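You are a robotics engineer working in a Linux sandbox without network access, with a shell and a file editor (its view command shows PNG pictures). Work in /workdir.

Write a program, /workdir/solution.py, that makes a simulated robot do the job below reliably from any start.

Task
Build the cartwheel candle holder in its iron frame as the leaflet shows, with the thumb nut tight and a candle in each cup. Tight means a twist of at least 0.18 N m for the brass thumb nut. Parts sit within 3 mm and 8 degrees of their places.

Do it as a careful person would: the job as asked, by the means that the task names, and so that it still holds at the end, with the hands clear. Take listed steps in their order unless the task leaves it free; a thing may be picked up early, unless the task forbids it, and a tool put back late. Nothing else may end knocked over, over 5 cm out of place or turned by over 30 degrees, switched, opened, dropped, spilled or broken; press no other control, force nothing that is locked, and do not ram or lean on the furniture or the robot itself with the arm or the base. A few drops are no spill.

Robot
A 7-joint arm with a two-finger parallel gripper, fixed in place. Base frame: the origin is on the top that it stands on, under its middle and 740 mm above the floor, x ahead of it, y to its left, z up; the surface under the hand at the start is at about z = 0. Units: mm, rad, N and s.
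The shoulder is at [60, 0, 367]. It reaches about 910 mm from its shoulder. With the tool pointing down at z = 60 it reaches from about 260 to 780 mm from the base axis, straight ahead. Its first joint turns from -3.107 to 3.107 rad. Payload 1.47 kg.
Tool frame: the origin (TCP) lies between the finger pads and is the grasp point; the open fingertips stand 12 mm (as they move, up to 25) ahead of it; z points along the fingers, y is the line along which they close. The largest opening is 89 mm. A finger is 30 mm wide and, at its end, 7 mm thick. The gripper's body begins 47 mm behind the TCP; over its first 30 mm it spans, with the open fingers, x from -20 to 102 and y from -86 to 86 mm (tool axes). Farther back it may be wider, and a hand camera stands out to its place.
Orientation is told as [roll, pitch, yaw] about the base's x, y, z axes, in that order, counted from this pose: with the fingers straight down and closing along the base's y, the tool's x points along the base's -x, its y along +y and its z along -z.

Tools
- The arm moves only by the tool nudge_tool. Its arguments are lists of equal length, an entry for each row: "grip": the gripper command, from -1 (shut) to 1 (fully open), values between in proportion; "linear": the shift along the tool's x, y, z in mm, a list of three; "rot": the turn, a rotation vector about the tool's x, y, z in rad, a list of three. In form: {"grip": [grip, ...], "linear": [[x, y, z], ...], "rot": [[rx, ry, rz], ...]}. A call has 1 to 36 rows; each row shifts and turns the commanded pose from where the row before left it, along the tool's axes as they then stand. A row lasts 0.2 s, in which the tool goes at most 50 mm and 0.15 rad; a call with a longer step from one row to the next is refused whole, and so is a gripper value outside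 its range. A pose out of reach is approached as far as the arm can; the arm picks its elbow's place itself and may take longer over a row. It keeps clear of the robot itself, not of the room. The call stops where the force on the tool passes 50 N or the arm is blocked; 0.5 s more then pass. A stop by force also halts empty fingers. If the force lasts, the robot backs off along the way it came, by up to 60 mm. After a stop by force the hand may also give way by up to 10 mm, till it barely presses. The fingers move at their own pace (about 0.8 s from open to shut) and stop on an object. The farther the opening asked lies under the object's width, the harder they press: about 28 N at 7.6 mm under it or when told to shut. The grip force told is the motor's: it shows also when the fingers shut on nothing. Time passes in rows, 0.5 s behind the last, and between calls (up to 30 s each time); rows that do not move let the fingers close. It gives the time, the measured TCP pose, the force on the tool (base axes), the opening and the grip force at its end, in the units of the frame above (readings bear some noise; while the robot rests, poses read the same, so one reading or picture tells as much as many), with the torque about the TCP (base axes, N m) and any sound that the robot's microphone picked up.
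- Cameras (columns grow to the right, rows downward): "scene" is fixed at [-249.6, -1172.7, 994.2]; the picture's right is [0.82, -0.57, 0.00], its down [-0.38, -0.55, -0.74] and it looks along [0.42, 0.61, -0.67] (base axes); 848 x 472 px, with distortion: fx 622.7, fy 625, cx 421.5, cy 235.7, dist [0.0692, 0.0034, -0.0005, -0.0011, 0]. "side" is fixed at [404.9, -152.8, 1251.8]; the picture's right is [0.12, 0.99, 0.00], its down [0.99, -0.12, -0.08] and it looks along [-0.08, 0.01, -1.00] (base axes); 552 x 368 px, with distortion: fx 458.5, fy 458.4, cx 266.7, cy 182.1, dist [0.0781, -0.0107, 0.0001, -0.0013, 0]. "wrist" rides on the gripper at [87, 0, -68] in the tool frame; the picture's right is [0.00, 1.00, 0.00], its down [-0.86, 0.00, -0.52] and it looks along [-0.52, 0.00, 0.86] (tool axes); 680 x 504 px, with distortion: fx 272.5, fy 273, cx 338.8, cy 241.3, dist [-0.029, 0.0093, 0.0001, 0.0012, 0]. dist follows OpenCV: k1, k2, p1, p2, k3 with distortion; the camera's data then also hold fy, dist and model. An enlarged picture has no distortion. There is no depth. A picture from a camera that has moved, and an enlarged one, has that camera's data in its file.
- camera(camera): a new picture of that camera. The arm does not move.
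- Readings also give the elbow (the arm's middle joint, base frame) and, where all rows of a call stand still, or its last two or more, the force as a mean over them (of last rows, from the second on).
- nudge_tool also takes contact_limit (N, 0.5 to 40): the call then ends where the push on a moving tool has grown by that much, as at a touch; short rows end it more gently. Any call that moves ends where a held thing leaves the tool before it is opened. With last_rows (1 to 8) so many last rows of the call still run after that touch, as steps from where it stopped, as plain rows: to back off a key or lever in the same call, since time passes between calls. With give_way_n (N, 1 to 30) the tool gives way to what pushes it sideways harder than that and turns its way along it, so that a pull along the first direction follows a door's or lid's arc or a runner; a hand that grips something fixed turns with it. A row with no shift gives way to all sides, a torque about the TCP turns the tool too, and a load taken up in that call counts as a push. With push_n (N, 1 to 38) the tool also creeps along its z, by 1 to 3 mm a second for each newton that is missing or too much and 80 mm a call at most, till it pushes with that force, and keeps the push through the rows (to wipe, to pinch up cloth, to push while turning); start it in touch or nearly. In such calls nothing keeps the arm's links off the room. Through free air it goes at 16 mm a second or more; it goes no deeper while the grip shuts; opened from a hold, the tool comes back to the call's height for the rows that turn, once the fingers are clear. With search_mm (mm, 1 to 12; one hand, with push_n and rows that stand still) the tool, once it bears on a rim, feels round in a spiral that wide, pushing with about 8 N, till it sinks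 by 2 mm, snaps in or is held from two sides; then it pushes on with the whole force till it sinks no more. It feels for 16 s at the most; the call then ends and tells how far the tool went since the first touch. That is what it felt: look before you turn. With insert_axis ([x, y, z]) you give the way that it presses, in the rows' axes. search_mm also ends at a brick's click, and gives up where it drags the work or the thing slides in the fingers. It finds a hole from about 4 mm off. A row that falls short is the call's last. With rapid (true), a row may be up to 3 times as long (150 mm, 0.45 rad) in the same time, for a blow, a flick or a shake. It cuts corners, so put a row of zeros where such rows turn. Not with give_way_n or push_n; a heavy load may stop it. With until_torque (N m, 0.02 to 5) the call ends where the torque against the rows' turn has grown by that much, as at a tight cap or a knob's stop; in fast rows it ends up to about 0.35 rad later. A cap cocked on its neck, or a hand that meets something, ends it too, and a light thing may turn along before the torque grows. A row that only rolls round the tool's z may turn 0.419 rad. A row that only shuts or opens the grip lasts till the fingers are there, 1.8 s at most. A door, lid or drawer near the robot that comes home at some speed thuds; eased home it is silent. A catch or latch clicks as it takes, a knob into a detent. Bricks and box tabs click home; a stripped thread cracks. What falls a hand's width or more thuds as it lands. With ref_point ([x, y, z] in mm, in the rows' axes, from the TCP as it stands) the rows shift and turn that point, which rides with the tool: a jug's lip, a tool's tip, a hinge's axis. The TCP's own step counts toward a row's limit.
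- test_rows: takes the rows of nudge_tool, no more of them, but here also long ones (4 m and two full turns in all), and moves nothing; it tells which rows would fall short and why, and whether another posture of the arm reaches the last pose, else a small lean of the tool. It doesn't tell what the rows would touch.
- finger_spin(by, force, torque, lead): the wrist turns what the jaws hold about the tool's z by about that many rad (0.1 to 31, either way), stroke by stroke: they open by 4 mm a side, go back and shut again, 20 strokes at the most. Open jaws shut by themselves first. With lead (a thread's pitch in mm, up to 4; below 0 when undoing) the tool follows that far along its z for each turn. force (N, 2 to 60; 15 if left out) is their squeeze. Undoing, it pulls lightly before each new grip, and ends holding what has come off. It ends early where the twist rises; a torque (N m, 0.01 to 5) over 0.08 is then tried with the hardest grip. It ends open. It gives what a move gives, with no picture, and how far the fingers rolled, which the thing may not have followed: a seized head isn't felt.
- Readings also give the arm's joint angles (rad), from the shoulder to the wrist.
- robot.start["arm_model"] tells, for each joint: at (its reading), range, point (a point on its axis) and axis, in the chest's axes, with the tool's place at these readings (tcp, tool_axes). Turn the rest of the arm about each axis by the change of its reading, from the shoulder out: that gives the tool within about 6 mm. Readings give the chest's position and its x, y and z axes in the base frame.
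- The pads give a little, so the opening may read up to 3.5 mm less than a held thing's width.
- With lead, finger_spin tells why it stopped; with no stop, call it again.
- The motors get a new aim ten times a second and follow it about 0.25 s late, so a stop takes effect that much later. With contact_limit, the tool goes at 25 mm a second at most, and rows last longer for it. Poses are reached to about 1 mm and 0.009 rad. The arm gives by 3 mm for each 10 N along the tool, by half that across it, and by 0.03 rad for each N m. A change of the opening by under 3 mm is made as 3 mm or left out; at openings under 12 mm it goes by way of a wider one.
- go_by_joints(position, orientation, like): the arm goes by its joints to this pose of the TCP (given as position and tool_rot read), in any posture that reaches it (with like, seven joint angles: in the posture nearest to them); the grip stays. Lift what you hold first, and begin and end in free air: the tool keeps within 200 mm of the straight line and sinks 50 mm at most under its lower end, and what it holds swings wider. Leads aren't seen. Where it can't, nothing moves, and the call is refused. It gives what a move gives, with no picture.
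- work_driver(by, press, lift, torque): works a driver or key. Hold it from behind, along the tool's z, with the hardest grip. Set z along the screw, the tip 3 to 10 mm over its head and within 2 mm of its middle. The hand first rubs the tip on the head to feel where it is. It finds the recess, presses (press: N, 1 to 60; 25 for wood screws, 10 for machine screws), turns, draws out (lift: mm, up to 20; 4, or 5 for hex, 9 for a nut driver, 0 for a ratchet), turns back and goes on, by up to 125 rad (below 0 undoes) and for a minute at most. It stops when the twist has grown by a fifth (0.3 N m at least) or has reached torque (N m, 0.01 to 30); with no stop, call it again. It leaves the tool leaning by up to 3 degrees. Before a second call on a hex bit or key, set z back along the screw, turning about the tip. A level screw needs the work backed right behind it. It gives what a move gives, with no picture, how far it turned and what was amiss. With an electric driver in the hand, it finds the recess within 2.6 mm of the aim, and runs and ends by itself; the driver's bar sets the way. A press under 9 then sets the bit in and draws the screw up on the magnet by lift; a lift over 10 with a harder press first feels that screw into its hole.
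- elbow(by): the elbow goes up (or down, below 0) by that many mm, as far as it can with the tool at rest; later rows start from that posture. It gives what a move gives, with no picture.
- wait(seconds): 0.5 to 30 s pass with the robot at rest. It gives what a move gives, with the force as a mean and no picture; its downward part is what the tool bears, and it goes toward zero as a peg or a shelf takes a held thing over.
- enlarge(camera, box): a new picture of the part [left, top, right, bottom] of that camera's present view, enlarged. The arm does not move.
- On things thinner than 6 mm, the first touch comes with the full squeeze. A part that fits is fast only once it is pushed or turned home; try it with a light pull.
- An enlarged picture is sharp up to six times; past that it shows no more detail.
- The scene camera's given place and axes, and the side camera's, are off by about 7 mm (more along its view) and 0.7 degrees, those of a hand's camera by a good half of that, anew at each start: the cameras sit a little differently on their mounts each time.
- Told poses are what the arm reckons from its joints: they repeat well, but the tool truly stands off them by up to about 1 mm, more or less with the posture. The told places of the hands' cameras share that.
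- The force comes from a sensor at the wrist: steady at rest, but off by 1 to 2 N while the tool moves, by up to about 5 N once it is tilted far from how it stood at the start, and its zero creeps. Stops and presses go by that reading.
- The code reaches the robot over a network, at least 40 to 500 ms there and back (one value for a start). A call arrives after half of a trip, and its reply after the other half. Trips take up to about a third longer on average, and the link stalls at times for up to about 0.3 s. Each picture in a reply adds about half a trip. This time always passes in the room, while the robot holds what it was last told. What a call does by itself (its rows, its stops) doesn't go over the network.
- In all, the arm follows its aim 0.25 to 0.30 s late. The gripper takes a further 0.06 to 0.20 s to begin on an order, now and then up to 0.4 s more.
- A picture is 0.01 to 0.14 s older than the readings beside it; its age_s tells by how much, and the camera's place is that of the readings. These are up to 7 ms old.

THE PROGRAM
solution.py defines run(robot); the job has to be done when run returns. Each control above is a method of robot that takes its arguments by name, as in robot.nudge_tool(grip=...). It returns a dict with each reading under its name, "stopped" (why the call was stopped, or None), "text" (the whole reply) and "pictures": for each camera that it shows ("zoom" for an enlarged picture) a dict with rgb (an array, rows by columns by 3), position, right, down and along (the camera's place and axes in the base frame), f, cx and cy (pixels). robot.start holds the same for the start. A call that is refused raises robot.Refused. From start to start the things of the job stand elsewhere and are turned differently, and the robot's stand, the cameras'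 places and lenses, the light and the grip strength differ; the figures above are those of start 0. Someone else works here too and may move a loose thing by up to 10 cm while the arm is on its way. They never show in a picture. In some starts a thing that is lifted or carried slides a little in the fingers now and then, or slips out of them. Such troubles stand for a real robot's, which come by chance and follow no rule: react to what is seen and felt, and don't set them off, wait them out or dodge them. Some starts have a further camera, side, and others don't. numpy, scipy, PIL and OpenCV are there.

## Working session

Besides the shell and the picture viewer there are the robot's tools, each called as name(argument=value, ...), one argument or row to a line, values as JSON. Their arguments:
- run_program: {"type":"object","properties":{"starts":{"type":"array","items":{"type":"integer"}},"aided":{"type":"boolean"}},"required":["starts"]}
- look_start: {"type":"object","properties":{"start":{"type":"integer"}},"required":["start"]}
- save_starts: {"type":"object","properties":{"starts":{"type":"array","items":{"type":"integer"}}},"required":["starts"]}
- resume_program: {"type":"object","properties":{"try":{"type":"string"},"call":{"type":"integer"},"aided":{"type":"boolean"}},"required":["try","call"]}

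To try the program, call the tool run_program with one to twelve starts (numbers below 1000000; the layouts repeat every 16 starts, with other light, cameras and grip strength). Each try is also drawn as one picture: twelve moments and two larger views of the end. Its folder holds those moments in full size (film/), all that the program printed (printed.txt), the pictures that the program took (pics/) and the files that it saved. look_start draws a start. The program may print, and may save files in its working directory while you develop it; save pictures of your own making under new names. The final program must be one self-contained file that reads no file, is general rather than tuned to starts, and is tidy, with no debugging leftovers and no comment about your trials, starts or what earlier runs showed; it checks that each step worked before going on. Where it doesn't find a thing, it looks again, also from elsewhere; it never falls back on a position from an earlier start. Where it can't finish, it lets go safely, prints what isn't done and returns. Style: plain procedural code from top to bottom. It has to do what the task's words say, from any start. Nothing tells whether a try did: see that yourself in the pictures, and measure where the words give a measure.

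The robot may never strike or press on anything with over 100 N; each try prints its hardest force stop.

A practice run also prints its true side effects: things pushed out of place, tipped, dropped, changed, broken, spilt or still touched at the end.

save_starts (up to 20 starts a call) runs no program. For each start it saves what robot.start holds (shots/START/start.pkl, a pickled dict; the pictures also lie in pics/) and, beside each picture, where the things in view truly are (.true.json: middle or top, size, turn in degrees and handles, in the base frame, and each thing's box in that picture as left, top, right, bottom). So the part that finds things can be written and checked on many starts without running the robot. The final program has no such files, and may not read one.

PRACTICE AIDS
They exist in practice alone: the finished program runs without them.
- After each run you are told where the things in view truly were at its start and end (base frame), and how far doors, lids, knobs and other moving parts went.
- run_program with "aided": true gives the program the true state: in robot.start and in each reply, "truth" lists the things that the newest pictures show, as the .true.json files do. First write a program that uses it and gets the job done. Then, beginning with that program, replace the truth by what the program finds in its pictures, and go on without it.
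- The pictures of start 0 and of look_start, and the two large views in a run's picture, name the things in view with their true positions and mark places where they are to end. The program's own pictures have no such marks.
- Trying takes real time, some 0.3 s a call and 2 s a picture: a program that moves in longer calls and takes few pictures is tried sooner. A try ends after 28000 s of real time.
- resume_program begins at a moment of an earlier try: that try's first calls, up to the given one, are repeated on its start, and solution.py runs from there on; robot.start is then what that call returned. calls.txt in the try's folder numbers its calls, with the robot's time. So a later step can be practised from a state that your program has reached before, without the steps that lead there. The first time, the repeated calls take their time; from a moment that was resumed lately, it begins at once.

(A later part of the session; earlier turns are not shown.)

```bash
cd /workdir; cat dev/src/e_plan.py
```

```text
# ---------------------------------------------------------------- planning free ways

def map_obstacles(ignored=None):
    """Collects points on everything that the arm has to avoid."""
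    clouds = [apply(thing.pose, thing.shape.cloud) for thing in S.things if thing is not ignored]
    S.cloud = np.vstack(clouds)
    S.tree = cKDTree(S.cloud)
    tall = [points[points[:, 2] > 60][::3] for points in clouds]
    S.mast, S.tall = tall[0][norm(tall[0][:, :2] - S.shoulder[:2]) > 70], np.vstack(tall[1:])


def lowest(T, gap):
    """The height of the hand's lowest corner."""
    boxes = hand_boxes(gap) + np.repeat([[0] * 6, [-3, 3] * 3], [4, 12], 0)
    return T[2, 3] + np.minimum(boxes[:, ::2] @ np.diag(T[2, :3]), boxes[:, 1::2] @ np.diag(T[2, :3])).sum(1).min()


def room(T, gap, load=None):
    """How far (mm, up to 30) the hand and its load, given as points, stay from the table and the obstacles."""
    boxes = hand_boxes(gap)
    middles, halves = (boxes[:, 1::2] + boxes[:, ::2]) / 2, (boxes[:, 1::2] - boxes[:, ::2]) / 2
    halves[4:] += 3
    points = apply(inverse(T), S.cloud)
    points = points[(np.abs(points - [25, 0, -135]) < [115, 115, 190]).all(1)]
    points = np.ascontiguousarray(points.T, np.float32)
    free = min((np.abs(points - middle[:, None]) - half[:, None]).max(0).min(initial=30) for middle, half in zip(middles, halves))
    free = min(free, lowest(T, gap))
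    if load is not None:
        load = apply(T, load)
        free = min(free, S.tree.query(load, distance_upper_bound=33)[0].min() - 2.5, load[:, 2].min())
    return free


def arm_room(q, points):
    T, joints, _ = forward(q)
    spine = np.vstack([np.linspace(a, b, 7) for a, b in zip(joints[[1, 3, 5]], [*joints[[3, 5]], apply(T, -230 * Z)])])
    return distance.cdist(spine, points).min(initial=1e3) - 70


def reach(T):
    """A posture for the tool pose in which the arm is clear of everything, or None."""
    for swing in (0, 0.7, -0.7, 1.4, -1.4):
        q = posture(T, swing=swing)
        if q is not None and min(arm_room(q, S.mast), arm_room(q, S.tall)) > 0:
            return q
        if q is None and norm(T[:2, 3] - S.shoulder[:2]) > 450:
            return None
    return None


def way_up(T, q, height, gap, load):
    """The corners of a way from T up to the height, if need be after a step aside; None if there is none."""
    for side in [(0, 0), *arc(35, n=8), *arc(80, n=8)] if height > T[2, 3] else []:
        corner = shift(*side) @ T
        top = shift(z=height - T[2, 3]) @ corner
        if room(top, gap, load) > 12 and posture(top, q) is not None:
            if all(room(P, gap, load) > 0.5 for P in between(T, corner, 15, 1) + between(corner, top, 20, 1)):
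                return [corner, top]
    return None if height > T[2, 3] else [T]


def to_polar(T):
    """A pose as its azimuth round the shoulder, its radius, its height, its lean (two values) and its turn."""
    x, y = T[:2, 3] - S.shoulder[:2]
    azimuth = np.arctan2(y, x)
    local = turn(-azimuth * Z) @ T
    lean = np.cross(local[:3, 2], Z)
    lean = unit(lean) * np.arccos(np.clip(-local[2, 2], -1, 1))
    return np.array([azimuth, np.hypot(x, y), T[2, 3], *lean[:2], heading(turn(-lean) @ local)])


def from_polar(polar):
    azimuth, radius, z, *lean, spin = polar
    return flat(*S.shoulder[:2], z, azimuth) @ shift(radius) @ turn([*lean, 0]) @ turn((spin + PI) * Z) @ DOWN


def high_pose(azimuth):
    return from_polar([azimuth, 450, 500, 0, 0, 0])


def sweep(first, last):
    """Poses from one polar pose to another, close enough for a row each."""
    steps = norm((last - first) / [36 / max(first[1], last[1]), 36, 36, 0.13, 0.13, 0.13])
    return [from_polar(polar) for polar in np.linspace(first, last, 2 + int(steps))[1:]]


def is_free(poses, q, gap, load, margin):
    """Whether the arm, starting in the posture q, can follow the poses with this much room. It avoids its mast itself."""
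    if any(room(T, gap, load) < margin for T in poses[::-1]):
        return False
    for T in poses:
        q = posture(T, q)
        if q is None or arm_room(q, S.tall) < -5:
            return False
    return True


def route(goal, q, gap, load):
    """The lowest free way from the present pose to the goal with the posture q, as poses; None if there is none."""
    direct = between(S.aim, goal, 15, 0.14)
    if len(direct) < 9 and is_free(direct, S.joints, gap, load, min(8, room(S.aim, gap, load) - 1, room(goal, gap, load) - 1)):
        return [goal]
    for height in (0, 100, 140, 190, 250, 320, 400):
        out = way_up(S.aim, S.joints, height, gap, load)
        back = out and way_up(goal, q, height, gap, load)
        if not back:
            continue
        first, last = to_polar(out[-1]), to_polar(back[-1])
        last[5] += 2 * PI * np.rint((first[5] - last[5] + S.joints[6] - q[6]) / (2 * PI))
        for mix in [(0.5, 0.5, 0.5), *product((0, 1), repeat=3)][:-1]:
            for least in (0, 330):
                via = first + (last - first) * np.repeat(mix, [1, 4, 1])
                via[1] = max(via[1], least)
                poses = sweep(first, via) + sweep(via, last)
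                if is_free(poses, S.joints, gap, load, 12):
                    return out + out[-1:] + poses + back[::-1] + [goal]
    return None


def load_points(part, held):
    return apply(held, part.shape.cloud[::1 + len(part.shape.cloud) // 700])


def travel(goal):
    """Brings the tool to the goal, round whatever is in the way."""
    map_obstacles(S.load)
    q = reach(goal)
    way = q is not None and route(goal, q, max(S.gap, S.opening), S.load and load_points(S.load, S.held))
    if not way:
        raise Trouble("there is no free way")
    stopped = follow([P for A, B in zip([S.aim] + way, way) for P in between(A, B, 20 if S.load else 40, 0.14)] + [goal])
    debug_travel(goal, q, way, stopped)  #dbg
    if stopped:
        raise Trouble(f"the arm was stopped on its way: {stopped}")
    if not arrived(goal, 3):
        move(goal)
    if not arrived(goal, 4.5):
        S.aim = S.tool
        raise Trouble("the arm did not get where it should")


# ---------------------------------------------------------------- choosing grips and seats

# For each kind of part: its width between the fingers, how low on it they may reach, how deep it sits in its seat,
# the tilts at which it may be put down, and the height and width of its widest belt, by which it can be turned over.
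PARTS = dict(rim=Record(width=29, low=14.5, depth=22, tilts=[0], belt=None),
             hub=Record(width=56, low=8, depth=51, tilts=[0, PI / 2], belt=(13, 56)),
             spoke=Record(width=15, low=-5.5, depth=15, tilts=[0], belt=None),
             washer=Record(width=22, low=4.5, depth=25, tilts=[0, 1.2, 1.4], belt=(1.5, 56)),
             nut=Record(width=28, low=3.5, depth=12, tilts=[0, 0.87, PI / 2], belt=(12, 28)),
             cup=Record(width=28, low=18, depth=12, tilts=[0, 0.68, 2], belt=(15.6, 48)),
             candle=Record(width=22, low=52, depth=20, tilts=[0, PI / 2], belt=(50, 22)))
TIGHT = 0.18                                # N m that the nut has to take
HOVER = 7                                   # mm between a part and its seat before it goes in


def make_seats():
    """The seats, each with its pose on the thing that bears it and its height over the table."""
    def seats(kind, supports, *poses):
        return [Record(kind=kind, support=support, offset=pose, height=support.height + pose[2, 3], part=None)
                for support in supports for pose in poses]
    frame = [Record(part=things_of("frame")[0], height=0)]
    rims = seats("rim", frame, *[turn(k * 2 * PI / 3 * Z) @ shift(0.4, 0, 13) for k in range(3)])
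    cups = seats("cup", rims, shift(126, 0, 14))
    S.seats = (rims + seats("hub", frame, flat(0, 0, 13, PI / 6))
               + seats("spoke", rims, *[turn(angle * Z) @ shift(69.5, 0, 19) for angle in (-PI / 6, PI / 6)])
               + seats("washer", frame, shift(z=39)) + seats("nut", frame, shift(z=52))
               + cups + seats("candle", cups, shift(z=16)))


def seat_pose(seat):
    return seat.support.part.pose @ seat.offset


def ranked(options, price):
    """Yields the options by their cost, with their price added; a price of None rules an option out."""
    queue = sorted((option.cost + S.whim * S.dice.random(), n, False) for n, option in enumerate(options))
    while queue:
        cost, n, priced = heapq.heappop(queue)
        extra = None if priced else price(options[n])
        if priced:
            options[n].cost = cost
            yield options[n]
        elif extra is not None:
            heapq.heappush(queue, (cost + extra, n, True))


def effort(T, width, play, lift):
    """What it costs to grip or let go at the tool pose T, with this play for the fingers; None if it cannot be done."""
    above = shift(z=lift) @ T
    if room(T, width + play) < 0.5 or room(T, width) < 0.5 or room(above, width + play) < 0.5:
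        return None
    low = reach(T)
    q = None if low is None else reach(above)
    if q is None or np.abs(q - low).max() > 0.8:
        return None
    strain = 0.7 * abs(q[2]) + 1.5 * ramp(low[3], 1.0, 0.68) + 0.3 * ramp(q[3], 2.9, 3.1) + 0.1 * abs(q[6]) + ramp(abs(q[6]), 2.3, 2.95)
    return strain + 2 * ramp(room(shift(z=4) @ T, width + play), 5, 0)


def grips(part):
    """The ways to grip the part: the tool's pose, the width, the play of the open fingers and how the part is then held.

    A far spoke may be taken askew: the fingers turn it as they close."""
    sizes, options = PARTS[part.kind], []
    turns = [(0, turn(a * Z), 0) for a in np.linspace(0, PI, 3 if part.kind == "hub" else 12, endpoint=False)]
    places = dict(rim=[(3 * abs(a), turn(a * Z) @ flat(125.5, 0, 0, PI / 2), 0) for a in np.linspace(-0.6, 0.6, 9)],
                  spoke=[(abs(x) / 25 + 5 * abs(skew), shift(x), skew)
                         for x in (0, -14, 14, -26, 26) for skew in (0, -0.4, 0.4, -0.8, 0.8)])
    holds = [(0, lean, sizes.low + 10 * np.cos(lean) + 15.5 * abs(np.sin(lean)), sizes.width) for lean in np.linspace(-1.2, 1.2, 13)]
    if sizes.belt and part.tumbled and part.pose[2, 2] < 0.95:
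        holds = holds * (part.kind != "nut") + [(1, lean, *sizes.belt) for lean in np.linspace(-3, 3, 31)]
    for (cost, place, skew), flip, (extra, lean, height, width) in product(places.get(part.kind, turns), (0, PI), holds):
        gripped = part.pose @ place @ turn(skew * Z) @ inverse(place)
        T = gripped @ place @ flat(0, 0, height, flip) @ turn(lean * Y) @ DOWN @ shift(z=10 - fingertip(width))
        rise, slant = max(0, 1.5 - lowest(T, width)), np.arccos(np.clip(-T[2, 2], -1, 1))
        if slant < (1.1 if part.tumbled else 0.9) and rise < 12 and rise * np.cos(slant) < 7.5:
            T, awkward = shift(z=rise) @ T, cost + extra + 2 * abs(lean) + 2 * slant + 8 * abs(T[2, 1])
            options += [Record(cost=awkward + tight, tool=T, width=width, play=play + 45 * abs(skew), held=inverse(T) @ gripped)
                        for tight, play in ((0, 18), (1, 9))]
    return options


def choose_seat(part, held, width):
    """The best free seat for the part, held like this, with the turn that it is given there; None if none will do."""
    sizes, period = PARTS[part.kind], S.kinds[part.kind].period or PI / 12
    if width != sizes.width or held[2, 2] > (-0.99 if part.kind == "nut" else -0.6):
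        return None
    options = [Record(cost=norm(seat_pose(seat)[:2, 3] - S.shoulder[:2]) / 1000, seat=seat, spin=turn(angle * Z))
               for seat in S.seats if seat.kind == part.kind and seat.part is None
               for angle in np.arange(0, 2 * PI - 0.01, period)]

    def price(option):
        return effort(seat_pose(option.seat) @ option.spin @ inverse(held), width, 8, sizes.depth + HOVER)
    return next(ranked(options, price), None)


def choose_rest(part, held, width):
    """The most upright pose in which the part, held like this, can be let go on the table, and its cost; or None."""
    along = inverse(held)[:3, 2]
    for rank, tilt in enumerate(PARTS[part.kind].tilts):
        pose = turn(tilt * Y) @ turn(-np.arctan2(along[1], along[0]) * Z)
        pose = shift(*-apply(pose, part.shape.middle)[:2], -apply(pose, part.shape.cloud)[:, 2].min()) @ pose
        drop = max(0, 1.5 - lowest(pose @ inverse(held), width))
        if drop < 8:
            return Record(cost=7 + 3 * rank + drop / 4, pose=shift(z=drop) @ pose)
    return None


def choose_spot(part, held, width):
    """A pose on the bare table, within easy reach, in which the held part can be put down; None if there is none."""
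    rest, spots = choose_rest(part, held, width), S.bare[S.tree.query(level(S.bare, 10))[0] > part.shape.radius + 50]
    costs = np.abs(norm(spots - S.shoulder[:2]) - 450) / 50 + norm(spots - S.tool[:2, 3]) / 200
    options = [Record(cost=costs[n], pose=flat(*spots[n], 0, yaw) @ rest.pose)
               for n in np.argsort(costs)[:60:6] for yaw in np.arange(0, 2 * PI, PI / 6) if rest]
    return next(ranked(options, lambda option: effort(option.pose @ inverse(held), width, 18, 45)), None)


def choose_grip(part, loyalty=0.0):
    """The best grip, if possible one that serves to seat the part. Loyalty favours the turn that the hand has now."""
    map_obstacles(part)
    options, sequels = grips(part), {}
    for option in options:
        option.cost += loyalty * norm(rotvec(inverse(S.aim) @ option.tool))

    def price(option):
        picking = effort(option.tool, option.width, option.play, 45)
        if picking is None:
            return None
        key = (inverse(option.held)[slice(0, 3) if S.kinds[part.kind].period else 2].round(1) + 0.0).tobytes(), option.width
        if key not in sequels:
            sequels[key] = choose_seat(part, option.held, option.width) or choose_rest(part, option.held, option.width)
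        return sequels[key] and picking + sequels[key].cost
    return next(ranked(options, price), None)
```

```bash
cd /workdir; cat dev/src/f_work.py
```

```text
# ---------------------------------------------------------------- looking round

def look_from_above(point, reach, yaws, slant=0.0, margin=None):
    """A picture of the point and what is around it, from the first of these sides that the hand can get to."""
    for yaw in yaws:
        try:
            travel(pose_to_see(point, reach, yaw, slant))
        except Trouble:
            continue
        return [photograph(point, margin or 0.55 * reach)]
    return []


def azimuth_of(point):
    return np.arctan2(point[1] - S.shoulder[1], point[0] - S.shoulder[0])


def survey(offset=0.0):
    """Pictures of the whole table, taken from well above everything."""
    views = []
    for azimuth in np.radians(np.arange(-85, 126, 30)) + offset:
        views += look_from_above(apply(flat(*S.shoulder[:2], 0, azimuth), 490 * X), 590, [azimuth + PI / 2, azimuth + 1])
    return views


def look_at_frame():
    middle = things_of("frame")[0].pose[:3, 3] + 20 * Z
    sides = azimuth_of(middle) + np.array([2.2, 0.8, -0.8, -2.2])
    return [view for yaw in sides for view in look_from_above(middle, 340, [yaw, yaw + 0.3, yaw - 0.3], 0.2)]


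def learn_table():
    """Finds everything on the table. The frame, seen from several sides, tells how the camera sits on the hand."""
    move(shift(z=max(0, 450 - S.aim[2, 3])) @ S.aim)
    straighten(0)
    for offset in (0, 0.25, -0.2):
        views = survey(offset)
        read_white(views)
        find("frame", views, S.shoulder, 880)
        if things_of("frame"):
            break
    else:
        raise Trouble("the iron frame is not to be seen")
    frame, leaflet = things_of("frame")[0], find_leaflet(views)
    S.things.append(leaflet)
    close = look_at_frame()
    fit(frame, close, [6, 6, 0, 0, 0, 0.03], mount_spread=[3, 3, 6, 0.007, 0.007, 0.007])
    fit(frame, close, [2, 2, 0, 0, 0, 0.01], mount_spread=[2, 2, 4, 0.005, 0.005, 0.005])
    fit(frame, close + views, [1, 1, 0, 0, 0, 0.005], mount_spread=[2, 2, 2, 0.005, 0.005, 0.005])
    fit(leaflet, views, [6, 6, 0, 0, 0, 0.02])
    for name in S.kinds:
        find(name, views, S.shoulder, 880)
    cells = grid(S.shoulder, 640, 10)
    table = plan_view(views, [likeness("table", view.tones).astype(np.float32) for view in views], cells, 0)
    S.bare = cells[cv2.blur(table, (15, 15)) > 0.9]
    debug_things(views)  #dbg


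def loose(name):
    return [thing for thing in things_of(name) if thing.seat is None and thing is not S.load]


def lose(thing, place):
    forget(thing)
    S.last_seen[thing.kind] = place


def missing(name):
    return len(things_of(name)) < S.kinds[name].count


def review(views):
    """Brings the loose things in these views up to date. What has left its place is looked for nearby."""
    for name in list(S.kinds)[1:]:
        for thing in loose(name):
            points = apply(thing.pose, thing.shape.cloud[::1 + len(thing.shape.cloud) // 60])
            others = [other for other in S.things if other is not thing and other.kind != "block"]
            seen = max(in_sight(view, points, others).mean() for view in views)
            if seen > 0.8 and refit(thing, views, 2.5) < (0.3 if thing.tumbled else 0.45):
                debug_say("gone", thing.kind, centre_of(thing), thing.score)  #dbg
                lose(thing, centre_of(thing))
                if not thing.tumbled:
                    find(name, views, S.last_seen[name], 180)


def examine(name, spot):
    """Looks closely, from three sides, at what may be a thing of this kind. Adds it, however it lies, if it is one."""
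    radius = S.kinds[name].shape.radius
    views = [view for yaw in azimuth_of(spot) + np.array([2.1, 0, -2.1])
             for view in look_from_above(spot, 240 + radius, [yaw, yaw + 0.5, yaw - 0.5], 0.42, radius + 50)]
    if len(views) < 2:
        return
    thing = make_out(name, views, spot)
    debug_say("examined", name, centre_of(thing), "axis", thing.pose[:3, 2], thing.score, thing.share)  #dbg
    if thing.score > 0.4 and thing.share > 0.4:
        S.things.append(thing)
        debug_fit("examined", thing, views)  #dbg
        for seat in S.seats:
            if seat.kind == name != "nut" and seat.part is None and sits_in(thing, seat, 2.5):
                take_seat(thing, seat)


def search(name):
    """Looks for missing things of a kind: round where one was seen last, then all over the table."""
    spot = S.last_seen.get(name, S.shoulder) * [1, 1, 0]
    for near in (True, False) if name in S.last_seen else (False,):
        if near:
            sides = azimuth_of(spot) + np.array([[1.2, 2, 0.4], [-1.2, -2, -0.4]])
            views = [view for yaws in sides for view in look_from_above(spot, 480, yaws, 0.1)]
        else:
            views = survey(S.dice.uniform(-0.25, 0.25))
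        if not views:
            continue
        review(views)
        masks = [blind(view, make_thing(name, None)) for view in views]
        for pose in candidates(name, views, masks, *((spot, 330) if near else (S.shoulder, 880)))[:3]:
            if missing(name):
                examine(name, apply(pose, S.kinds[name].shape.middle))
        if not missing(name):
            return


# ---------------------------------------------------------------- picking up

def outline_of(thing):
    return apply(thing.pose, thing.shape.cloud[::20])


def hover_over(part, height, loyalty):
    """Brings the open hand over the part and returns the grip that it is set for."""
    grip = choose_grip(part, loyalty)
    if grip is None:
        raise Trouble(f"the hand cannot get at the {part.kind}")
    debug_say("grip", part.kind, centre_of(part), "cost", grip.cost, "play", grip.play, to_polar(grip.tool)[3:])  #dbg
    S.opening = min(88.8, grip.width + grip.play)
    poses = [shift(z=up) @ grip.tool for up in np.linspace(height, 45, 4)]
    travel(next((T for T in poses if reach(T) is not None), poses[-1]))
    return grip


def pick(part):
    """Looks at the part twice on the way down, grips it and lifts it clear."""
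    hover_over(part, 105, 0)
    views = [photograph(centre_of(part), 170)]
    debug_fit("far0", part, views)  #dbg
    review(views)
    if not any(part is thing for thing in S.things):
        raise Trouble(f"the {part.kind} is no longer where it was")
    debug_fit("far", part, views)  #dbg
    grip, planned = hover_over(part, 45, 1.0), part.pose
    views.append(photograph(outline_of(part), 12))
    if refit(part, views[1:], 2) < (0.3 if part.tumbled else 0.6) or part.share < (0.3 if part.tumbled else 0.45):
        debug_say("near", part.score, part.share)  #dbg
        lose(part, centre_of(part))
        raise Trouble(f"the {part.kind} is no longer where it was")
    if part.kind == "cup" and not part.tumbled:
        forget(part)
        rival = settle("cup", part.pose, views)
        refit(part, views, 1)
        debug_say("rival", rival.score, rival.share, rival.pose[:3, 2], "is", part.score, part.share, part.pose[:3, 2])  #dbg
        if rival.pose[:3, 2] @ part.pose[:3, 2] < 0.95 and rival.score * rival.share > part.score * part.share:
            S.things.append(rival)
            raise Trouble("the cup lies otherwise than it seemed")
        S.things.append(part)
        refit(part, views[1:], 1)
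    debug_fit("near", part, views[1:])  #dbg
    tool = part.pose @ inverse(planned) @ grip.tool
    move(shift(z=40) @ tool)
    if move(tool, 5, contact_limit=7) and S.tool[2, 3] > tool[2, 3] + 2:
        raise Trouble(f"the hand met something on its way down to the {part.kind}")
    held = inverse(S.tool) @ tool @ grip.held
    held[1, 3] = grip.held[1, 3]
    set_opening(max(0, grip.width - 10))
    debug_say("gap", S.gap, "off", (S.tool - tool)[:3, 3], "share", part.share)  #dbg
    if not -4.5 < S.gap - grip.width < 3:
        lose(part, centre_of(part))
        raise Trouble(f"the fingers did not close well on the {part.kind}")
    rise = 30 if part.kind == "candle" else np.clip(part.pose[2, 3] + 15, 20, 55)
    if move(shift(z=rise) @ S.aim, 5, contact_limit=12):
        lose(part, centre_of(part))
        raise Trouble(f"the {part.kind} did not come up with the hand")
    S.load, S.held, S.width = part, held, grip.width


def holding():
    return S.load is not None and S.gap > S.width - 6.5


def look_at_load(views):
    """Finds how the part sits between the fingers."""
    part = S.load
    part.pose = views[0].tool @ S.held
    pinch = views[0].tool @ shift(z=fingertip(S.gap) - 10)
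    for doubt in (2, 5):
        fit(part, views, [doubt, 0.4, doubt, 0.006, doubt / 40, 0.006], about=pinch, others=[])
        share = fit(part, views, [0.6, 0.3, 0.6, 0.006, 0.015, 0.006], about=pinch, others=[])
        if share > 0.55:
            break
    debug_held(views, pinch, share)  #dbg
    S.held = inverse(views[0].tool) @ part.pose
    return share


# ---------------------------------------------------------------- putting in

def levelled(pose, z):
    return flat(*pose[:2, 3], z, heading(pose))


def place_frame(pose, before):
    """Sets the frame at this pose, and with it the parts that were seated in it at the pose before."""
    things_of("frame")[0].pose = pose
    for seat in S.seats:
        if seat.part:
            seat.part.pose = pose @ levelled(inverse(before) @ seat.part.pose, seat.height)


def locate_frame(views, doubt=1.5):
    """Finds the frame's exact place anew and returns the share of its edges that are seen."""
    frame = things_of("frame")[0]
    place_frame(levelled(frame.pose, 0), frame.pose)
    before, riders = frame.pose, [thing for thing in S.things if thing.seat and thing.kind in ("rim", "hub")]
    poses = [rider.pose for rider in riders]
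    share = fit(frame, views, [doubt, doubt, 0.6, 0.002, 0.002, doubt / 250], riders=riders)
    for rider, pose in zip(riders, poses):
        rider.pose = pose
    place_frame(frame.pose, before)
    debug_say("frame", share, (frame.pose - before)[:3, 3], 1000 * rotvec(frame.pose @ inverse(before)))  #dbg
    return share


def find_frame_again():
    """Looks at the frame from above and tries all places round the one where it stood."""
    frame, tries = things_of("frame")[0], []
    before = frame.pose
    sides = azimuth_of(before[:3, 3]) + np.array([[1.2, 2, 0.4], [-1.2, -2, -0.4]])
    views = [view for yaws in sides for view in look_from_above(before[:3, 3], 480, yaws, 0.1)]
    for cell in sorted(grid(before[:2, 3], 105, 35).reshape(-1, 2), key=lambda cell: norm(cell - before[:2, 3])):
        place_frame(flat(*cell, 0, heading(before)), frame.pose)
        tries.append(([locate_frame(views, doubt) for doubt in (15, 5, 1.5)][-1], frame.pose))
        if tries[-1][0] > 0.7:
            break
    share, pose = max(tries, key=lambda tried: tried[0])
    place_frame(pose if share > 0.4 else before, frame.pose)
    S.frame_astray = False


def place_in(seat, pose):
    """The pose that a part has in this seat, turned as near to the given pose as the seat allows."""
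    place, period = levelled(seat_pose(seat), seat.height), S.kinds[seat.kind].period
    angle = heading(inverse(place) @ pose)
    return place @ turn((angle - (wrap(angle, period) if period else 0)) * Z)


def aim_at(seat):
    """Looks at the held part and its seat, and returns the tool pose that has it seated."""
    part = S.load
    part.pose = S.tool @ S.held
    goal = Record(shape=part.shape, pose=seat_pose(seat))
    views = [photograph(centre_of(part), 400)]
    if part.kind != "rim":
        views.append(photograph(np.vstack([outline_of(part), outline_of(goal)]), 10))
    if look_at_load(views[::-1]) < 0.3:
        raise Trouble(f"the {part.kind} is not between the fingers as it was")
    S.frame_astray = locate_frame(views) < 0.35
    if S.frame_astray:
        raise Trouble("the frame is no longer where it was")
    support = seat.support.part
    if support.seat:
        before = support.pose  #dbg
        fit(support, views, [0.5, 0.5, 0.3, 0.003, 0.003, 0.004 * bool(S.kinds[support.kind].period)])
        debug_say("support", (support.pose - before)[:3, 3], 1000 * rotvec(support.pose @ inverse(before)))  #dbg
    debug_fit("hover", part, views)  #dbg
    return place_in(seat, part.pose) @ inverse(S.held)


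def push_home(goal):
    """Lowers the held part into its seat. Where it catches, it is tried a little aside and at last felt in."""
    for aside in [(0, 0), *arc(1.0, n=4)]:
        aim = goal @ S.held @ shift(*aside) @ inverse(S.held)
        if any(aside):
            move(shift(z=S.tool[2, 3] + 4 - aim[2, 3]) @ aim)
        move(shift(z=-2) @ aim, 2, contact_limit=4)
        debug_say("down", aside, (S.tool - goal)[:3, 3], S.force)  #dbg
        if S.tool[2, 3] < goal[2, 3] + 3 or not holding():
            break
    else:
        move(shift(z=S.tool[2, 3] + 1 - goal[2, 3]) @ goal)
        follow([S.aim] * 3, push_n=8, search_mm=3, insert_axis=(-S.tool[2, :3]).tolist())
        S.aim = S.tool
        debug_say("felt", (S.tool - goal)[:3, 3], S.force)  #dbg
    if S.tool[2, 3] > goal[2, 3] + 5 or not holding():
        return False
    move(shift(z=-5) @ S.aim, 1.5, contact_limit=8)
    debug_offset(goal)  #dbg
    seated = goal @ S.held
    S.load.pose = S.tool @ S.held
    look_at_load([photograph(outline_of(S.load), 10)])
    debug_say("rest", (S.load.pose - seated)[:3, 3], 1000 * rotvec(S.load.pose @ inverse(seated)))  #dbg
    return (centre_of(S.load) - apply(seated, S.load.shape.middle))[2] < 3.5


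def start_nut(goal):
    """Sets the nut on the stud and turns it till a light pull shows that the thread has caught."""
    debug_state("screw")  #dbg
    for aside in [(0, 0), *arc(1.2, n=4)]:
        move(shift(*aside, 16) @ goal)
        move(shift(*aside, 6) @ goal, 1.5, contact_limit=3)
        debug_say("down", aside, (S.tool - goal)[:3, 3], S.force)  #dbg
        if not holding():
            return False
        roll(1.2)
        if move(shift(z=5) @ S.aim, 1, contact_limit=4):
            return True
    return False


def tighten_nut():
    """Turns the nut down in strokes and returns the twist that it took at the end, with the hand at rest."""
    x, y, _ = (S.tool @ S.held)[:3, 3]
    start = flat(x, y, 57 + fingertip(S.gap), heading(S.tool @ DOWN) + S.joints[6] + 1.7) @ DOWN
    twist = 0
    for stroke in range(24):
        set_opening(38)
        roll(-2 - wrap(heading(inverse(start) @ S.aim) - 2))
        move(start)
        idle = S.twist
        set_opening(0)
        if not holding():
            break
        if roll(3.4, until_torque=0.17):
            for _ in range(14):
                roll(0.06)
                twist = max(twist, S.twist - idle)
                debug_say("twist", stroke, S.twist - idle, (S.tool - start)[:3, 3], S.force)  #dbg
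                if twist > TIGHT + 0.05:
                    break
        if twist > TIGHT + 0.015:
            break
    return twist


def let_go(play, height):
    """Opens the fingers and draws the hand up."""
    S.load = None
    set_opening(min(88.8, S.width + play))
    move(shift(z=15) @ S.aim, 8)
    move(shift(z=height - 15) @ S.aim, 25)


def sits_in(part, seat, slack):
    goal = place_in(seat, part.pose)
    off, tilt = centre_of(part) - apply(goal, part.shape.middle), norm(rotvec(inverse(goal) @ part.pose))
    return norm(off * [1, 1, 0.75]) < slack and tilt < 0.1


def is_seated(part, seat, views):
    """Fits the part to the views and tells whether it is in the seat."""
    share = fit(part, views, [1.5, 1.5, 1.2, 0.03, 0.03, 0.02 * bool(S.kinds[part.kind].period)])
    goal = place_in(seat, part.pose)  #dbg
    debug_say("seated?", share, presence(part, views), centre_of(part) - apply(goal, part.shape.middle), norm(rotvec(inverse(goal) @ part.pose)))  #dbg
    debug_fit("seated", part, views)  #dbg
    return share > 0.4 and sits_in(part, seat, 3)


def take_seat(part, seat):
    part.seat, seat.part = seat, part
    part.pose = halfway(place_in(seat, part.pose), part.pose)


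def put_in(choice):
    """Carries the held part to the chosen seat, puts it in, lets go and checks it."""
    part, seat = S.load, choice.seat
    lift = shift(z=PARTS[part.kind].depth + HOVER)
    travel(lift @ seat_pose(seat) @ choice.spin @ inverse(S.held))
    for _ in range(4):
        if not holding():
            raise Trouble(f"the {part.kind} slipped out of the fingers")
        goal = aim_at(seat)
        astray = norm((lift @ goal - S.aim)[:3, 3]) + 100 * norm(rotvec(inverse(goal) @ S.aim))
        move(lift @ goal)
        debug_say("astray", astray, "left", (S.tool - lift @ goal)[:3, 3], 1000 * rotvec(S.tool @ inverse(goal)))  #dbg
        if astray > 8:
            continue
        if start_nut(goal) if part.kind == "nut" else push_home(goal):
            break
        move(lift @ goal, 8)
    else:
        raise Trouble(f"the {part.kind} does not go into its seat")
    part.pose = place_in(seat, S.tool @ S.held)
    if part.kind == "nut":
        S.nut_twist = tighten_nut()
    let_go(9, 65)
    views = [photograph(outline_of(part), 40)]
    locate_frame(views)
    if not is_seated(part, seat, views) and not (part.kind == "nut" and S.nut_twist > TIGHT):
        lose(part, centre_of(part))
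        raise Trouble(f"the {part.kind} does not sit right")
    take_seat(part, seat)


def put_aside():
    """Puts the held part down on the table, where it can be gripped better. If it may tip, it is looked for anew."""
    part = S.load
    map_obstacles(part)
    spot = choose_spot(part, S.held, S.width)
    if spot is None:
        raise Trouble(f"there is no room to put the {part.kind} down")
    debug_say("aside", part.kind, spot.pose[:3, 3], "axis", spot.pose[:3, 2], "slant", np.arccos(-(spot.pose @ inverse(S.held))[2, 2].clip(-1, 1)))  #dbg
    travel(shift(z=25) @ spot.pose @ inverse(S.held))
    move(shift(z=-30) @ S.aim, 2, contact_limit=3)
    part.pose = spot.pose
    let_go(18, 65)
    if part.tumbled or S.failures:
        lose(part, centre_of(part))


# ---------------------------------------------------------------- the job

def next_step(name):
    """Brings one part of this kind a step nearer to its seat."""
    if abs(S.joints[2]) > 1.25 or S.failures % 4 == 3:
        azimuth = np.clip(azimuth_of(S.aim[:3, 3]), -1, 1)
        travel(high_pose(azimuth))
        straighten(azimuth)
    if S.frame_astray:
        find_frame_again()
    fresh = S.load is None
    if fresh:
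        if missing(name):
            search(name)
        parts = sorted(loose(name), key=lambda part: (not part.tumbled, -norm(centre_of(part)[:2] - S.shoulder[:2])))
        if not parts:
            if missing(name):
                raise Trouble(f"a {name} is not to be seen")
            return
        pick(parts[S.failures // 3 % len(parts)])
    map_obstacles(S.load)
    choice = choose_seat(S.load, S.held, S.width) if fresh or S.failures % 2 == 0 else None
    if choice:
        put_in(choice)
    else:
        put_aside()


def recover():
    """Gets the hand clear after a step that did not work."""
    if S.load is not None and not holding():
        lose(S.load, S.tool[:3, 3])
        S.load = None
    if S.load is None and S.gap > S.opening + 2:
        set_opening(min(88.8, S.gap + 10))
    move(shift(z=np.clip(110 - S.aim[2, 3], 0, 50)) @ S.aim, 10)


def build():
    """Fills the seats in the leaflet's order. The more often a step fails, the more freely it chooses its ways."""
    for _ in range(90):
        empty = [seat for seat in S.seats if seat.part is None]
        if not empty or S.failures > 14:
            break
        debug_state(empty[0].kind)  #dbg
        S.whim = 0.4 * max(0, S.failures - 1)
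        try:
            next_step(empty[0].kind)
        except (Trouble, S.robot.Refused) as trouble:
            print(f"Trying again, because {trouble}.")
            recover()
        S.failures = S.failures + 1 if all(seat.part is None for seat in empty) else 0


def run(robot):
    S.robot, S.dice, S.load, S.last_seen, S.whim, S.failures = robot, np.random.default_rng(0), None, {}, 0, 0
    S.nut_twist, S.frame_astray = 0, False
    note(robot.start)
    S.aim, S.opening = S.tool, 88.8
    read_arm_model()
    read_camera_model()
    read_kit()
    learn_table()
    make_seats()
    build()
    print("Not seated:", [seat.kind for seat in S.seats if seat.part is None], S.nut_twist)
```

```bash
cd /workdir; cat dev/debug.py dev/nodebug.py dev/build.py dev/resume.py dev/lib.py dev/show.py dev/sum.sh dev/last.sh dev/ed.py tmp/upto.py; ls runs | tail -20
```

```text
# ---------------------------------------------------------------- development only
import pickle, time
np.set_printoptions(precision=2, suppress=True, linewidth=200)
D = Record(n=0, t=0, calls=0, log=open("log.txt", "w"), fits=0)


def debug_say(*words):
    print("%6.1f c%d p%d cpu%d" % (D.t, D.calls, D.n, time.process_time()), *[np.round(w, 2) if isinstance(w, float) else w for w in words], file=D.log, flush=True)


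def print(*words, _print=print, **options):
    _print(*words, **options)
    if not options:
        debug_say("PRINT", *words)


def debug_reply(reply):
    D.t = reply["time_s"]
    D.calls += 1
    if reply["stopped"]:
        debug_say("   stopped:", reply["stopped"][:90])
    if "sound" in reply["text"] or "heard" in reply["text"]:
        debug_say("   text:", [l for l in reply["text"].split("\n") if "sound" in l or "heard" in l])


def debug_view(view):
    D.n += 1
    D.calls += 1
    view.number = D.n
    state = [(t.kind, t.pose, bool(t.seat)) for t in S.things]
    pickle.dump(dict(call=D.calls, f=view.f, centre=view.centre, tool=view.tool, gap=view.gap, mount=S.mount, white=getattr(S, "white", None), things=state,
                     load=S.load and S.load.kind, held=getattr(S, "held", None), jpg=cv2.imencode(".png", view.rgb)[1]), open("v%03d.pkl" % D.n, "wb"))


def debug_find(thing):
    if thing.score > 0.35:
        debug_say("   find", thing.kind, centre_of(thing), thing.score, "tilt", np.arccos(np.clip(thing.pose[2, 2], -1, 1)))


def debug_travel(goal, q, way, stopped):
    if not arrived(goal, 3) or np.abs(q - S.joints).max() > 0.5:
        debug_say("   travel", len(way), "to", goal[:3, 3], "off", (S.tool - goal)[:3, 3], norm(rotvec(inverse(goal) @ S.tool)), "q", q, "is", S.joints)


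def debug_overlay(view, things):
    im = (255 * (view.rgb[:, :, ::-1] / 255.) ** 0.7).astype(np.uint8).copy()
    for t in things:
        if t.kind != "stand":
            P = visible_edges(t, view, [o for o in S.things if o is not t])[0]
            for u in project(view, P)[0]:
                cv2.circle(im, (int(round(u[0] * 16)), int(round(u[1] * 16))), 12, (0, 255, 0), -1, cv2.LINE_AA, 4)
    return im


def debug_things(views):
    debug_say("mount", (inverse(S.told_mount) @ S.mount)[:3, 3], 1000 * rotvec(inverse(S.told_mount) @ S.mount), "white", S.white)
    debug_say("things", {k: len(things_of(k)) for k in S.kinds})


def debug_fit(label, part, views):
    debug_say("   fit", label, part.kind, centre_of(part), "yaw", heading(part.pose), "score", part.score, "p", views[-1].number)
    if label != "far0":
        for view in views:
            pickle.dump([(t.kind, t.pose, bool(t.seat)) for t in S.things], open("f%03d_%s_%s.pkl" % (view.number, label, part.kind), "wb"))


def debug_held(views, pinch, share):
    change = inverse(pinch) @ S.load.pose @ inverse(views[0].tool @ S.held) @ pinch
    debug_say("held", share, change[:3, 3], 1000 * rotvec(change), "gap", S.gap)


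def debug_state(label):
    shapes = {id(k.shape): n for n, k in S.kinds.items()}
    shapes.update({id(t.shape): t.kind for t in S.things if t.kind in ("stand", "leaflet")})
    with open("s%04d_%s.pkl" % (D.calls - 1, label), "wb") as file:
        pickler = pickle.Pickler(file)
        pickler.persistent_id = lambda o: shapes.get(id(o))
        pickler.dump(({k: v for k, v in vars(S).items() if k not in ("robot", "tree", "cloud", "tall", "mast", "kinds")}, D.n, D.calls))


def debug_load(data):
    import io
    read_kit()
    shapes = {n: k.shape for n, k in S.kinds.items()}
    shapes.update(stand=stand_shape(), leaflet=leaflet_shape())
    reader = pickle.Unpickler(io.BytesIO(data))
    reader.persistent_load = shapes.get
    state, D.n, D.calls = reader.load()
    vars(S).update(dict(frame_astray=False, width=28), **state)
    for t in S.things:
        vars(t).setdefault("tumbled", False)


def debug_offset(goal):
    f = things_of("frame")[0].pose[:3, 3]; g = (goal @ S.held)[:3, 3]
    d = (S.tool @ S.held - goal @ S.held)[:3, 3]; out = unit((g - f) * [1, 1, 0]); tx = unit(S.tool[:3, 0] * [1, 1, 0])
    debug_say("pressed", S.load.kind, "seat", np.array([d @ out, d @ np.cross(Z, out), d[2]]), "tool", np.array([d @ tx, d @ np.cross(Z, tx)]), "facing", out @ tx, "f", S.force[2])
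def debug_reply(reply): pass
def debug_view(view): pass
def debug_find(thing): S.log.append((thing.kind, centre_of(thing), thing.score, False))
def debug_travel(*a): pass
def debug_say(*a): pass
def debug_fit(*a): pass
def debug_held(*a): pass
def debug_things(*a): pass

def debug_state(label): pass
"""build.py [dev] [extra.py ...]: joins dev/src into solution.py; without 'dev' the debugging lines are left out."""
import sys,glob
args=sys.argv[1:]; dev='dev' in args
text=''.join(open(f).read() for f in sorted(glob.glob('/workdir/dev/src/*.py')))
if dev: text+=open('/workdir/dev/debug.py').read()
else: text=''.join(l for l in text.splitlines(True) if '#dbg' not in l)
for f in args:
    if f!='dev': text+='\n\n'+open(f).read()
open('/workdir/solution.py','w').write(text.rstrip()+'\n')
compile(text,'solution.py','exec'); print(len(text.splitlines()),'lines')
"""resume.py RUN CALL [body.py]: a solution.py that goes on from the saved state."""
import sys,glob,base64,subprocess
f=sorted(glob.glob('/workdir/runs/*%s/s%04d_*.pkl'%(sys.argv[1],int(sys.argv[2]))))[0]
body=open(sys.argv[3]).read() if len(sys.argv)>3 else 'def body():\n    build()\n    print("Not seated:", [seat.kind for seat in S.seats if seat.part is None])\n'
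open('/workdir/tmp/x_resume.py','w').write(body+"\n\ndef run(robot):\n    import base64\n    debug_load(base64.b64decode(%r))\n    S.robot = robot\n    body()\n"%base64.b64encode(open(f,'rb').read()))
subprocess.run(['python3','/workdir/dev/build.py','dev','/workdir/tmp/x_resume.py']); print(f)
import glob,pickle,sys,json
for _f in sorted(glob.glob('/workdir/dev/src/*.py')): exec(compile(open(_f).read(),_f,'exec'))
np.set_printoptions(precision=2,suppress=True,linewidth=160)
def offline(start=0):
    S.robot=Record(start=pickle.load(open(f'/workdir/shots/{start}/start.pkl','rb')))
    read_arm_model()
M0=np.eye(4); _a=np.arcsin(.5184); M0[:3,:3]=np.array([[0,1,0],[-np.cos(_a),0,-np.sin(_a)],[-np.sin(_a),0,np.cos(_a)]]).T; M0[:3,3]=86.5,0,-67
def load_survey(s,told=False):
    f=glob.glob(f'/workdir/runs/00[89]_start{s}/views.pkl')[0]
    V=pickle.load(open(f,'rb'))
    S.mount=inverse(V[10]['tool'])@V[10]['told']
    return [make_view(v['rgb'],v['f'],v['centre'],v['told']@inverse(S.mount) if told else v['tool'],v['gap']) for v in V]
def load_json(f,gap=88.8):
    d=json.load(open(f+'.json')); im=np.ascontiguousarray(cv2.imread(f+'.png')[:,:,::-1])
    T=shift(*d['position']); T[:3,:3]=Rotation.from_matrix(np.array([d['right'],d['down'],d['along']]).T).as_matrix()
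    return make_view(im,d['f'],(d['cx'],d['cy']),T@inverse(M0),gap)
def overlay(view,things,k=1.5,gamma=0.7,others=None,crop=None):
    im=(255*(view.rgb[:,:,::-1]/255.)**gamma).astype(np.uint8); im=cv2.resize(im,None,fx=k,fy=k,interpolation=cv2.INTER_CUBIC)
    allp=[]
    for t in things:
        P,_,_,_=visible_edges(t,view,[o for o in (things if others is None else others) if o is not t])
        px=(project(view,P)[0]+.5)*k-.5; allp.append(px)
        for u in px: cv2.circle(im,(int(round(u[0]*16)),int(round(u[1]*16))),14,(0,255,0),-1,cv2.LINE_AA,4)
    if crop:
        a=np.vstack(allp); lo=np.maximum(a.min(0)-crop,0).astype(int); hi=(a.max(0)+crop).astype(int); im=im[lo[1]:hi[1],lo[0]:hi[0]]
    return im
sys.path.insert(0,'/workdir/dev')
from mont import mont
def truth(s):
    out=[]
    for c in ('side','scene'):
        try: out+= [t for t in json.load(open(f'/workdir/shots/{s%16}/pics/000_{c}.true.json'))['things'] if not any(t['centre']==o['centre'] for o in out)]
        except FileNotFoundError: pass
    return out
SURVEYS=[13,17,18,19,20,22,23,24,25,26,28,30,31]
def truth_things(s,shapes):
    out=[]
    for t in truth(s):
        n=t['name']; c=t['centre']; y=np.radians(t['yaw'])
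        k=[k for k in ('frame','rim','hub','spoke','cup','beeswax') if k in n][0]; k={'beeswax':'candle'}.get(k,k)
        T=flat(c[0],c[1],t['foot_top_z'][0],y)
        if k=='rim': T=T@shift(-100.5)
        if k=='spoke': T=T@shift(z=7.5)
        out.append(Record(kind=k,shape=shapes.get(k),pose=T,tilt=t['tilt']))
    return out
S.white=np.array([.6,.6,.6],np.float32)
def calibrated(s):
    V=load_survey(s,1); S.mount,F=pickle.load(open('/workdir/dev/cals.pkl','rb'))[s]
    return V,F
def rectify(v,T,x0,x1,y0,y1,res=1.):
    g=np.stack(np.meshgrid(np.arange(x0,x1,res),np.arange(y1,y0,-res)),-1); P=apply(T,np.dstack([g,0*g[...,0]]))
    px,d=project(v,P); return sample(v.rgb,px),in_picture(v,px)&(d>0)
def gridded(im,x0,x1,y0,y1,res,step=50):
    im=np.ascontiguousarray(im[:,:,::-1])
    for x in np.arange(np.ceil(x0/step)*step,x1,step):
        u=int((x-x0)/res); im[:,u]=im[:,u]*.6+np.array([0,100,0]); cv2.putText(im,'%d'%x,(u+2,12),0,.4,(0,255,255))
    for y in np.arange(np.ceil(y0/step)*step+step*(y0%step==0),y1,step):
        u=int((y1-y)/res); im[u]=im[u]*.6+np.array([0,100,0]); cv2.putText(im,'%d'%y,(2,u-2),0,.4,(0,255,255))
    return im
exec(open('/workdir/dev/nodebug.py').read())
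def load_state(run,call):
    import io
    read_kit(); shapes={n:k.shape for n,k in S.kinds.items()}; shapes.update(stand=stand_shape(),leaflet=leaflet_shape())
    r=pickle.Unpickler(open(glob.glob('/workdir/runs/*%s/s%04d_*.pkl'%(run,call))[0],'rb')); r.persistent_load=shapes.get
    vars(S).update(r.load()[0])
"""show.py RUN cols scale n1 n2 ...: overlays of the saved views (with the state after the fit where there is one)."""
exec(open('/workdir/dev/lib.py').read())
def load_view(run,n,label=''):
    d=pickle.load(open(f'{run}/v{n:03d}.pkl','rb')); S.mount=d['mount']
    if d['white'] is not None: S.white=d['white']
    v=make_view(cv2.imdecode(d['jpg'],1),d['f'],d['centre'],d['tool'],d['gap']); v.d=d
    fs=sorted(glob.glob(f'{run}/f{n:03d}_{label}*.pkl')); st=pickle.load(open(fs[0],'rb')) if fs else d['things']; v.label=fs[0].split('/')[-1][:-4] if fs else str(n)
    if not hasattr(S,'stand'): read_kit(); S.stand=S.things[0]; S.leaf=leaflet_shape()
    S.things=[S.stand]
    for k,p,seated in st[1:]:
        t=Record(kind=k,shape=S.leaf,pose=p,seat=None) if k=='leaflet' else make_thing(k,p); t.seated=seated; S.things.append(t)
    return v
def rundir(r): return glob.glob(f'/workdir/runs/*{r}')[0]
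if __name__=='__main__':
    run=rundir(sys.argv[1]); ims=[]
    for a in sys.argv[4:]:
        v=load_view(run,int(a.rstrip('r'))); k=float(sys.argv[3])
        im=overlay(v,[] if a.endswith('r') else S.things[1:],k=k,others=S.things); cv2.putText(im,v.label,(4,14),0,.5,(0,0,255),1); ims.append(im)
    mont(ims,'/workdir/tmp/m.png',int(sys.argv[2]))
#!/bin/bash
# sum.sh RUNPREFIX: one line for each part
for d in /workdir/runs/$1*; do echo "== $(basename $d)"; python3 - $d/log.txt <<'P'
import sys,re
out=[];n=0;felt=0;last=None
for l in open(sys.argv[1]):
    w=l.split()
    if len(w)<5: continue
    if w[4]=='down': n+=1
    elif w[4]=='felt': felt+=1
    elif w[4]=='twist': tw='tw%s=%s'%(w[5],w[6]); out=[o for o in out if not o.startswith('tw%s='%w[5])]+[tw]
    elif w[4]=='seated?': last=l
    elif w[4:6]==['fit','seated']:
        v=list(map(float,re.search(r'\[(.*?)\]',last).group(1).split()))
        out.append('%s:%d%s(%.0f,%.0f)'%(w[6][:3],n,'F'*felt,(v[0]**2+v[1]**2)**.5,v[2])); n=felt=0
    elif w[4]=='PRINT': out.append('[%s %s %s]'%(w[1],w[2],' '.join(w[5:]).replace('Trying again, because ','').replace('the ','')[:50])); n=felt=0
    elif w[4]=='text:': out.append('{%s %s}'%(w[1],' '.join(w[5:])[:50]))
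print(' '.join(out))
P
done
#!/bin/bash
# last.sh [regex] [width] [RUN]: the compact log of the newest run
d=$(ls -d /workdir/runs/*${3} | tail -1); echo $d
grep -v "changed by as much\| travel \| fit \| find " $d/log.txt | sed 's/^ *[0-9.]* //; s/ cpu\([0-9]*\)/ \1s/; s/  */ /g; s/\[ /[/g; s/ \]/]/g; s/Trying again, because //' | grep -E "${1:-grip|PRINT|examined|aside|gone|near|gap .* off|seated|text}" | cut -c1-${2:-125}
def edit(path,*pairs):
    p='/workdir/dev/src/'+path if '/' not in path else path; s=open(p).read()
    for old,new in zip(pairs[::2],pairs[1::2]):
        if isinstance(old,tuple):
            a=s.index(old[0]); b=s.index(old[1],a) if old[1] else len(s); s=s[:a]+new+s[b:]
        else:
            assert s.count(old)==1,(s.count(old),old); s=s.replace(old,new)
    open(p,'w').write(s)
def body():
    empty = [seat for seat in S.seats if seat.part is None]
    S.seats = [seat for seat in S.seats if seat.part or seat.kind == empty[0].kind]
    global tighten_nut
    tighten_nut = lambda: 0.3
    build()
    print("Not seated:", [seat.kind for seat in S.seats if seat.part is None])
012_start13
013_start0
014_start0
015_start0
016_start0
017_start0
018_start0
018_start1
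018_start2
018_start3
019_start1
020_start1
021_start1
022_start1
023_start1
024_start1
024_start4
024_start5
024_start6
025_start4
```

```bash
cd /workdir; export OMP_NUM_THREADS=1 OPENBLAS_NUM_THREADS=1; dev/last.sh "examined|PRINT|gone" 140 | head -20; python3 dev/show.py 025_start4 3 0.7 85r 86r 87r 97r 98r 99r
```

```text
/workdir/runs/025_start4
c299 p87 10s examined nut [599.13 35.85 40.41] axis [-0.99 0.14 -0.08] 0.24 0.22
c305 p89 21s examined nut [601.11 35.96 37.34] axis [-1. -0.03 0.01] 0.24 0.2
c328 p99 38s examined nut [605.41 27.59 29.29] axis [-0.82 -0.37 -0.44] 0.3 0.26
c328 p99 38s PRINT a nut is not to be seen.
c359 p112 61s examined nut [601.25 31.64 38.38] axis [0.83 -0.49 0.28] 0.26 0.2
c359 p112 61s PRINT a nut is not to be seen.
c394 p126 86s examined nut [606.59 31.51 28.4] axis [-0.53 0.77 -0.35] 0.28 0.22
c394 p126 86s PRINT a nut is not to be seen.
c405 p130 99s examined nut [606.02 29.81 28.15] axis [-0.5 0.74 -0.45] 0.28 0.23
c430 p141 117s examined nut [606.53 32.74 29.12] axis [-0.63 0.74 -0.24] 0.27 0.22
c430 p141 117s PRINT a nut is not to be seen.
c464 p155 144s examined nut [604.74 29.07 32.37] axis [-0.85 -0.33 -0.42] 0.29 0.24
c464 p155 144s PRINT a nut is not to be seen.
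c493 p167 161s PRINT a nut is not to be seen.
c508 p172 175s examined nut [603.54 29.36 34.23] axis [0.86 -0.5 0.09] 0.28 0.23
c533 p183 196s examined nut [603.14 30.19 32.89] axis [0.73 -0.59 0.33] 0.28 0.23
c533 p183 196s PRINT a nut is not to be seen.
c544 p187 210s examined nut [605.15 32.78 29.4] axis [-0.59 0.77 -0.24] 0.28 0.23
c570 p198 233s examined nut [606.3 33.11 28.5] axis [-0.63 0.76 -0.17] 0.27 0.21
```

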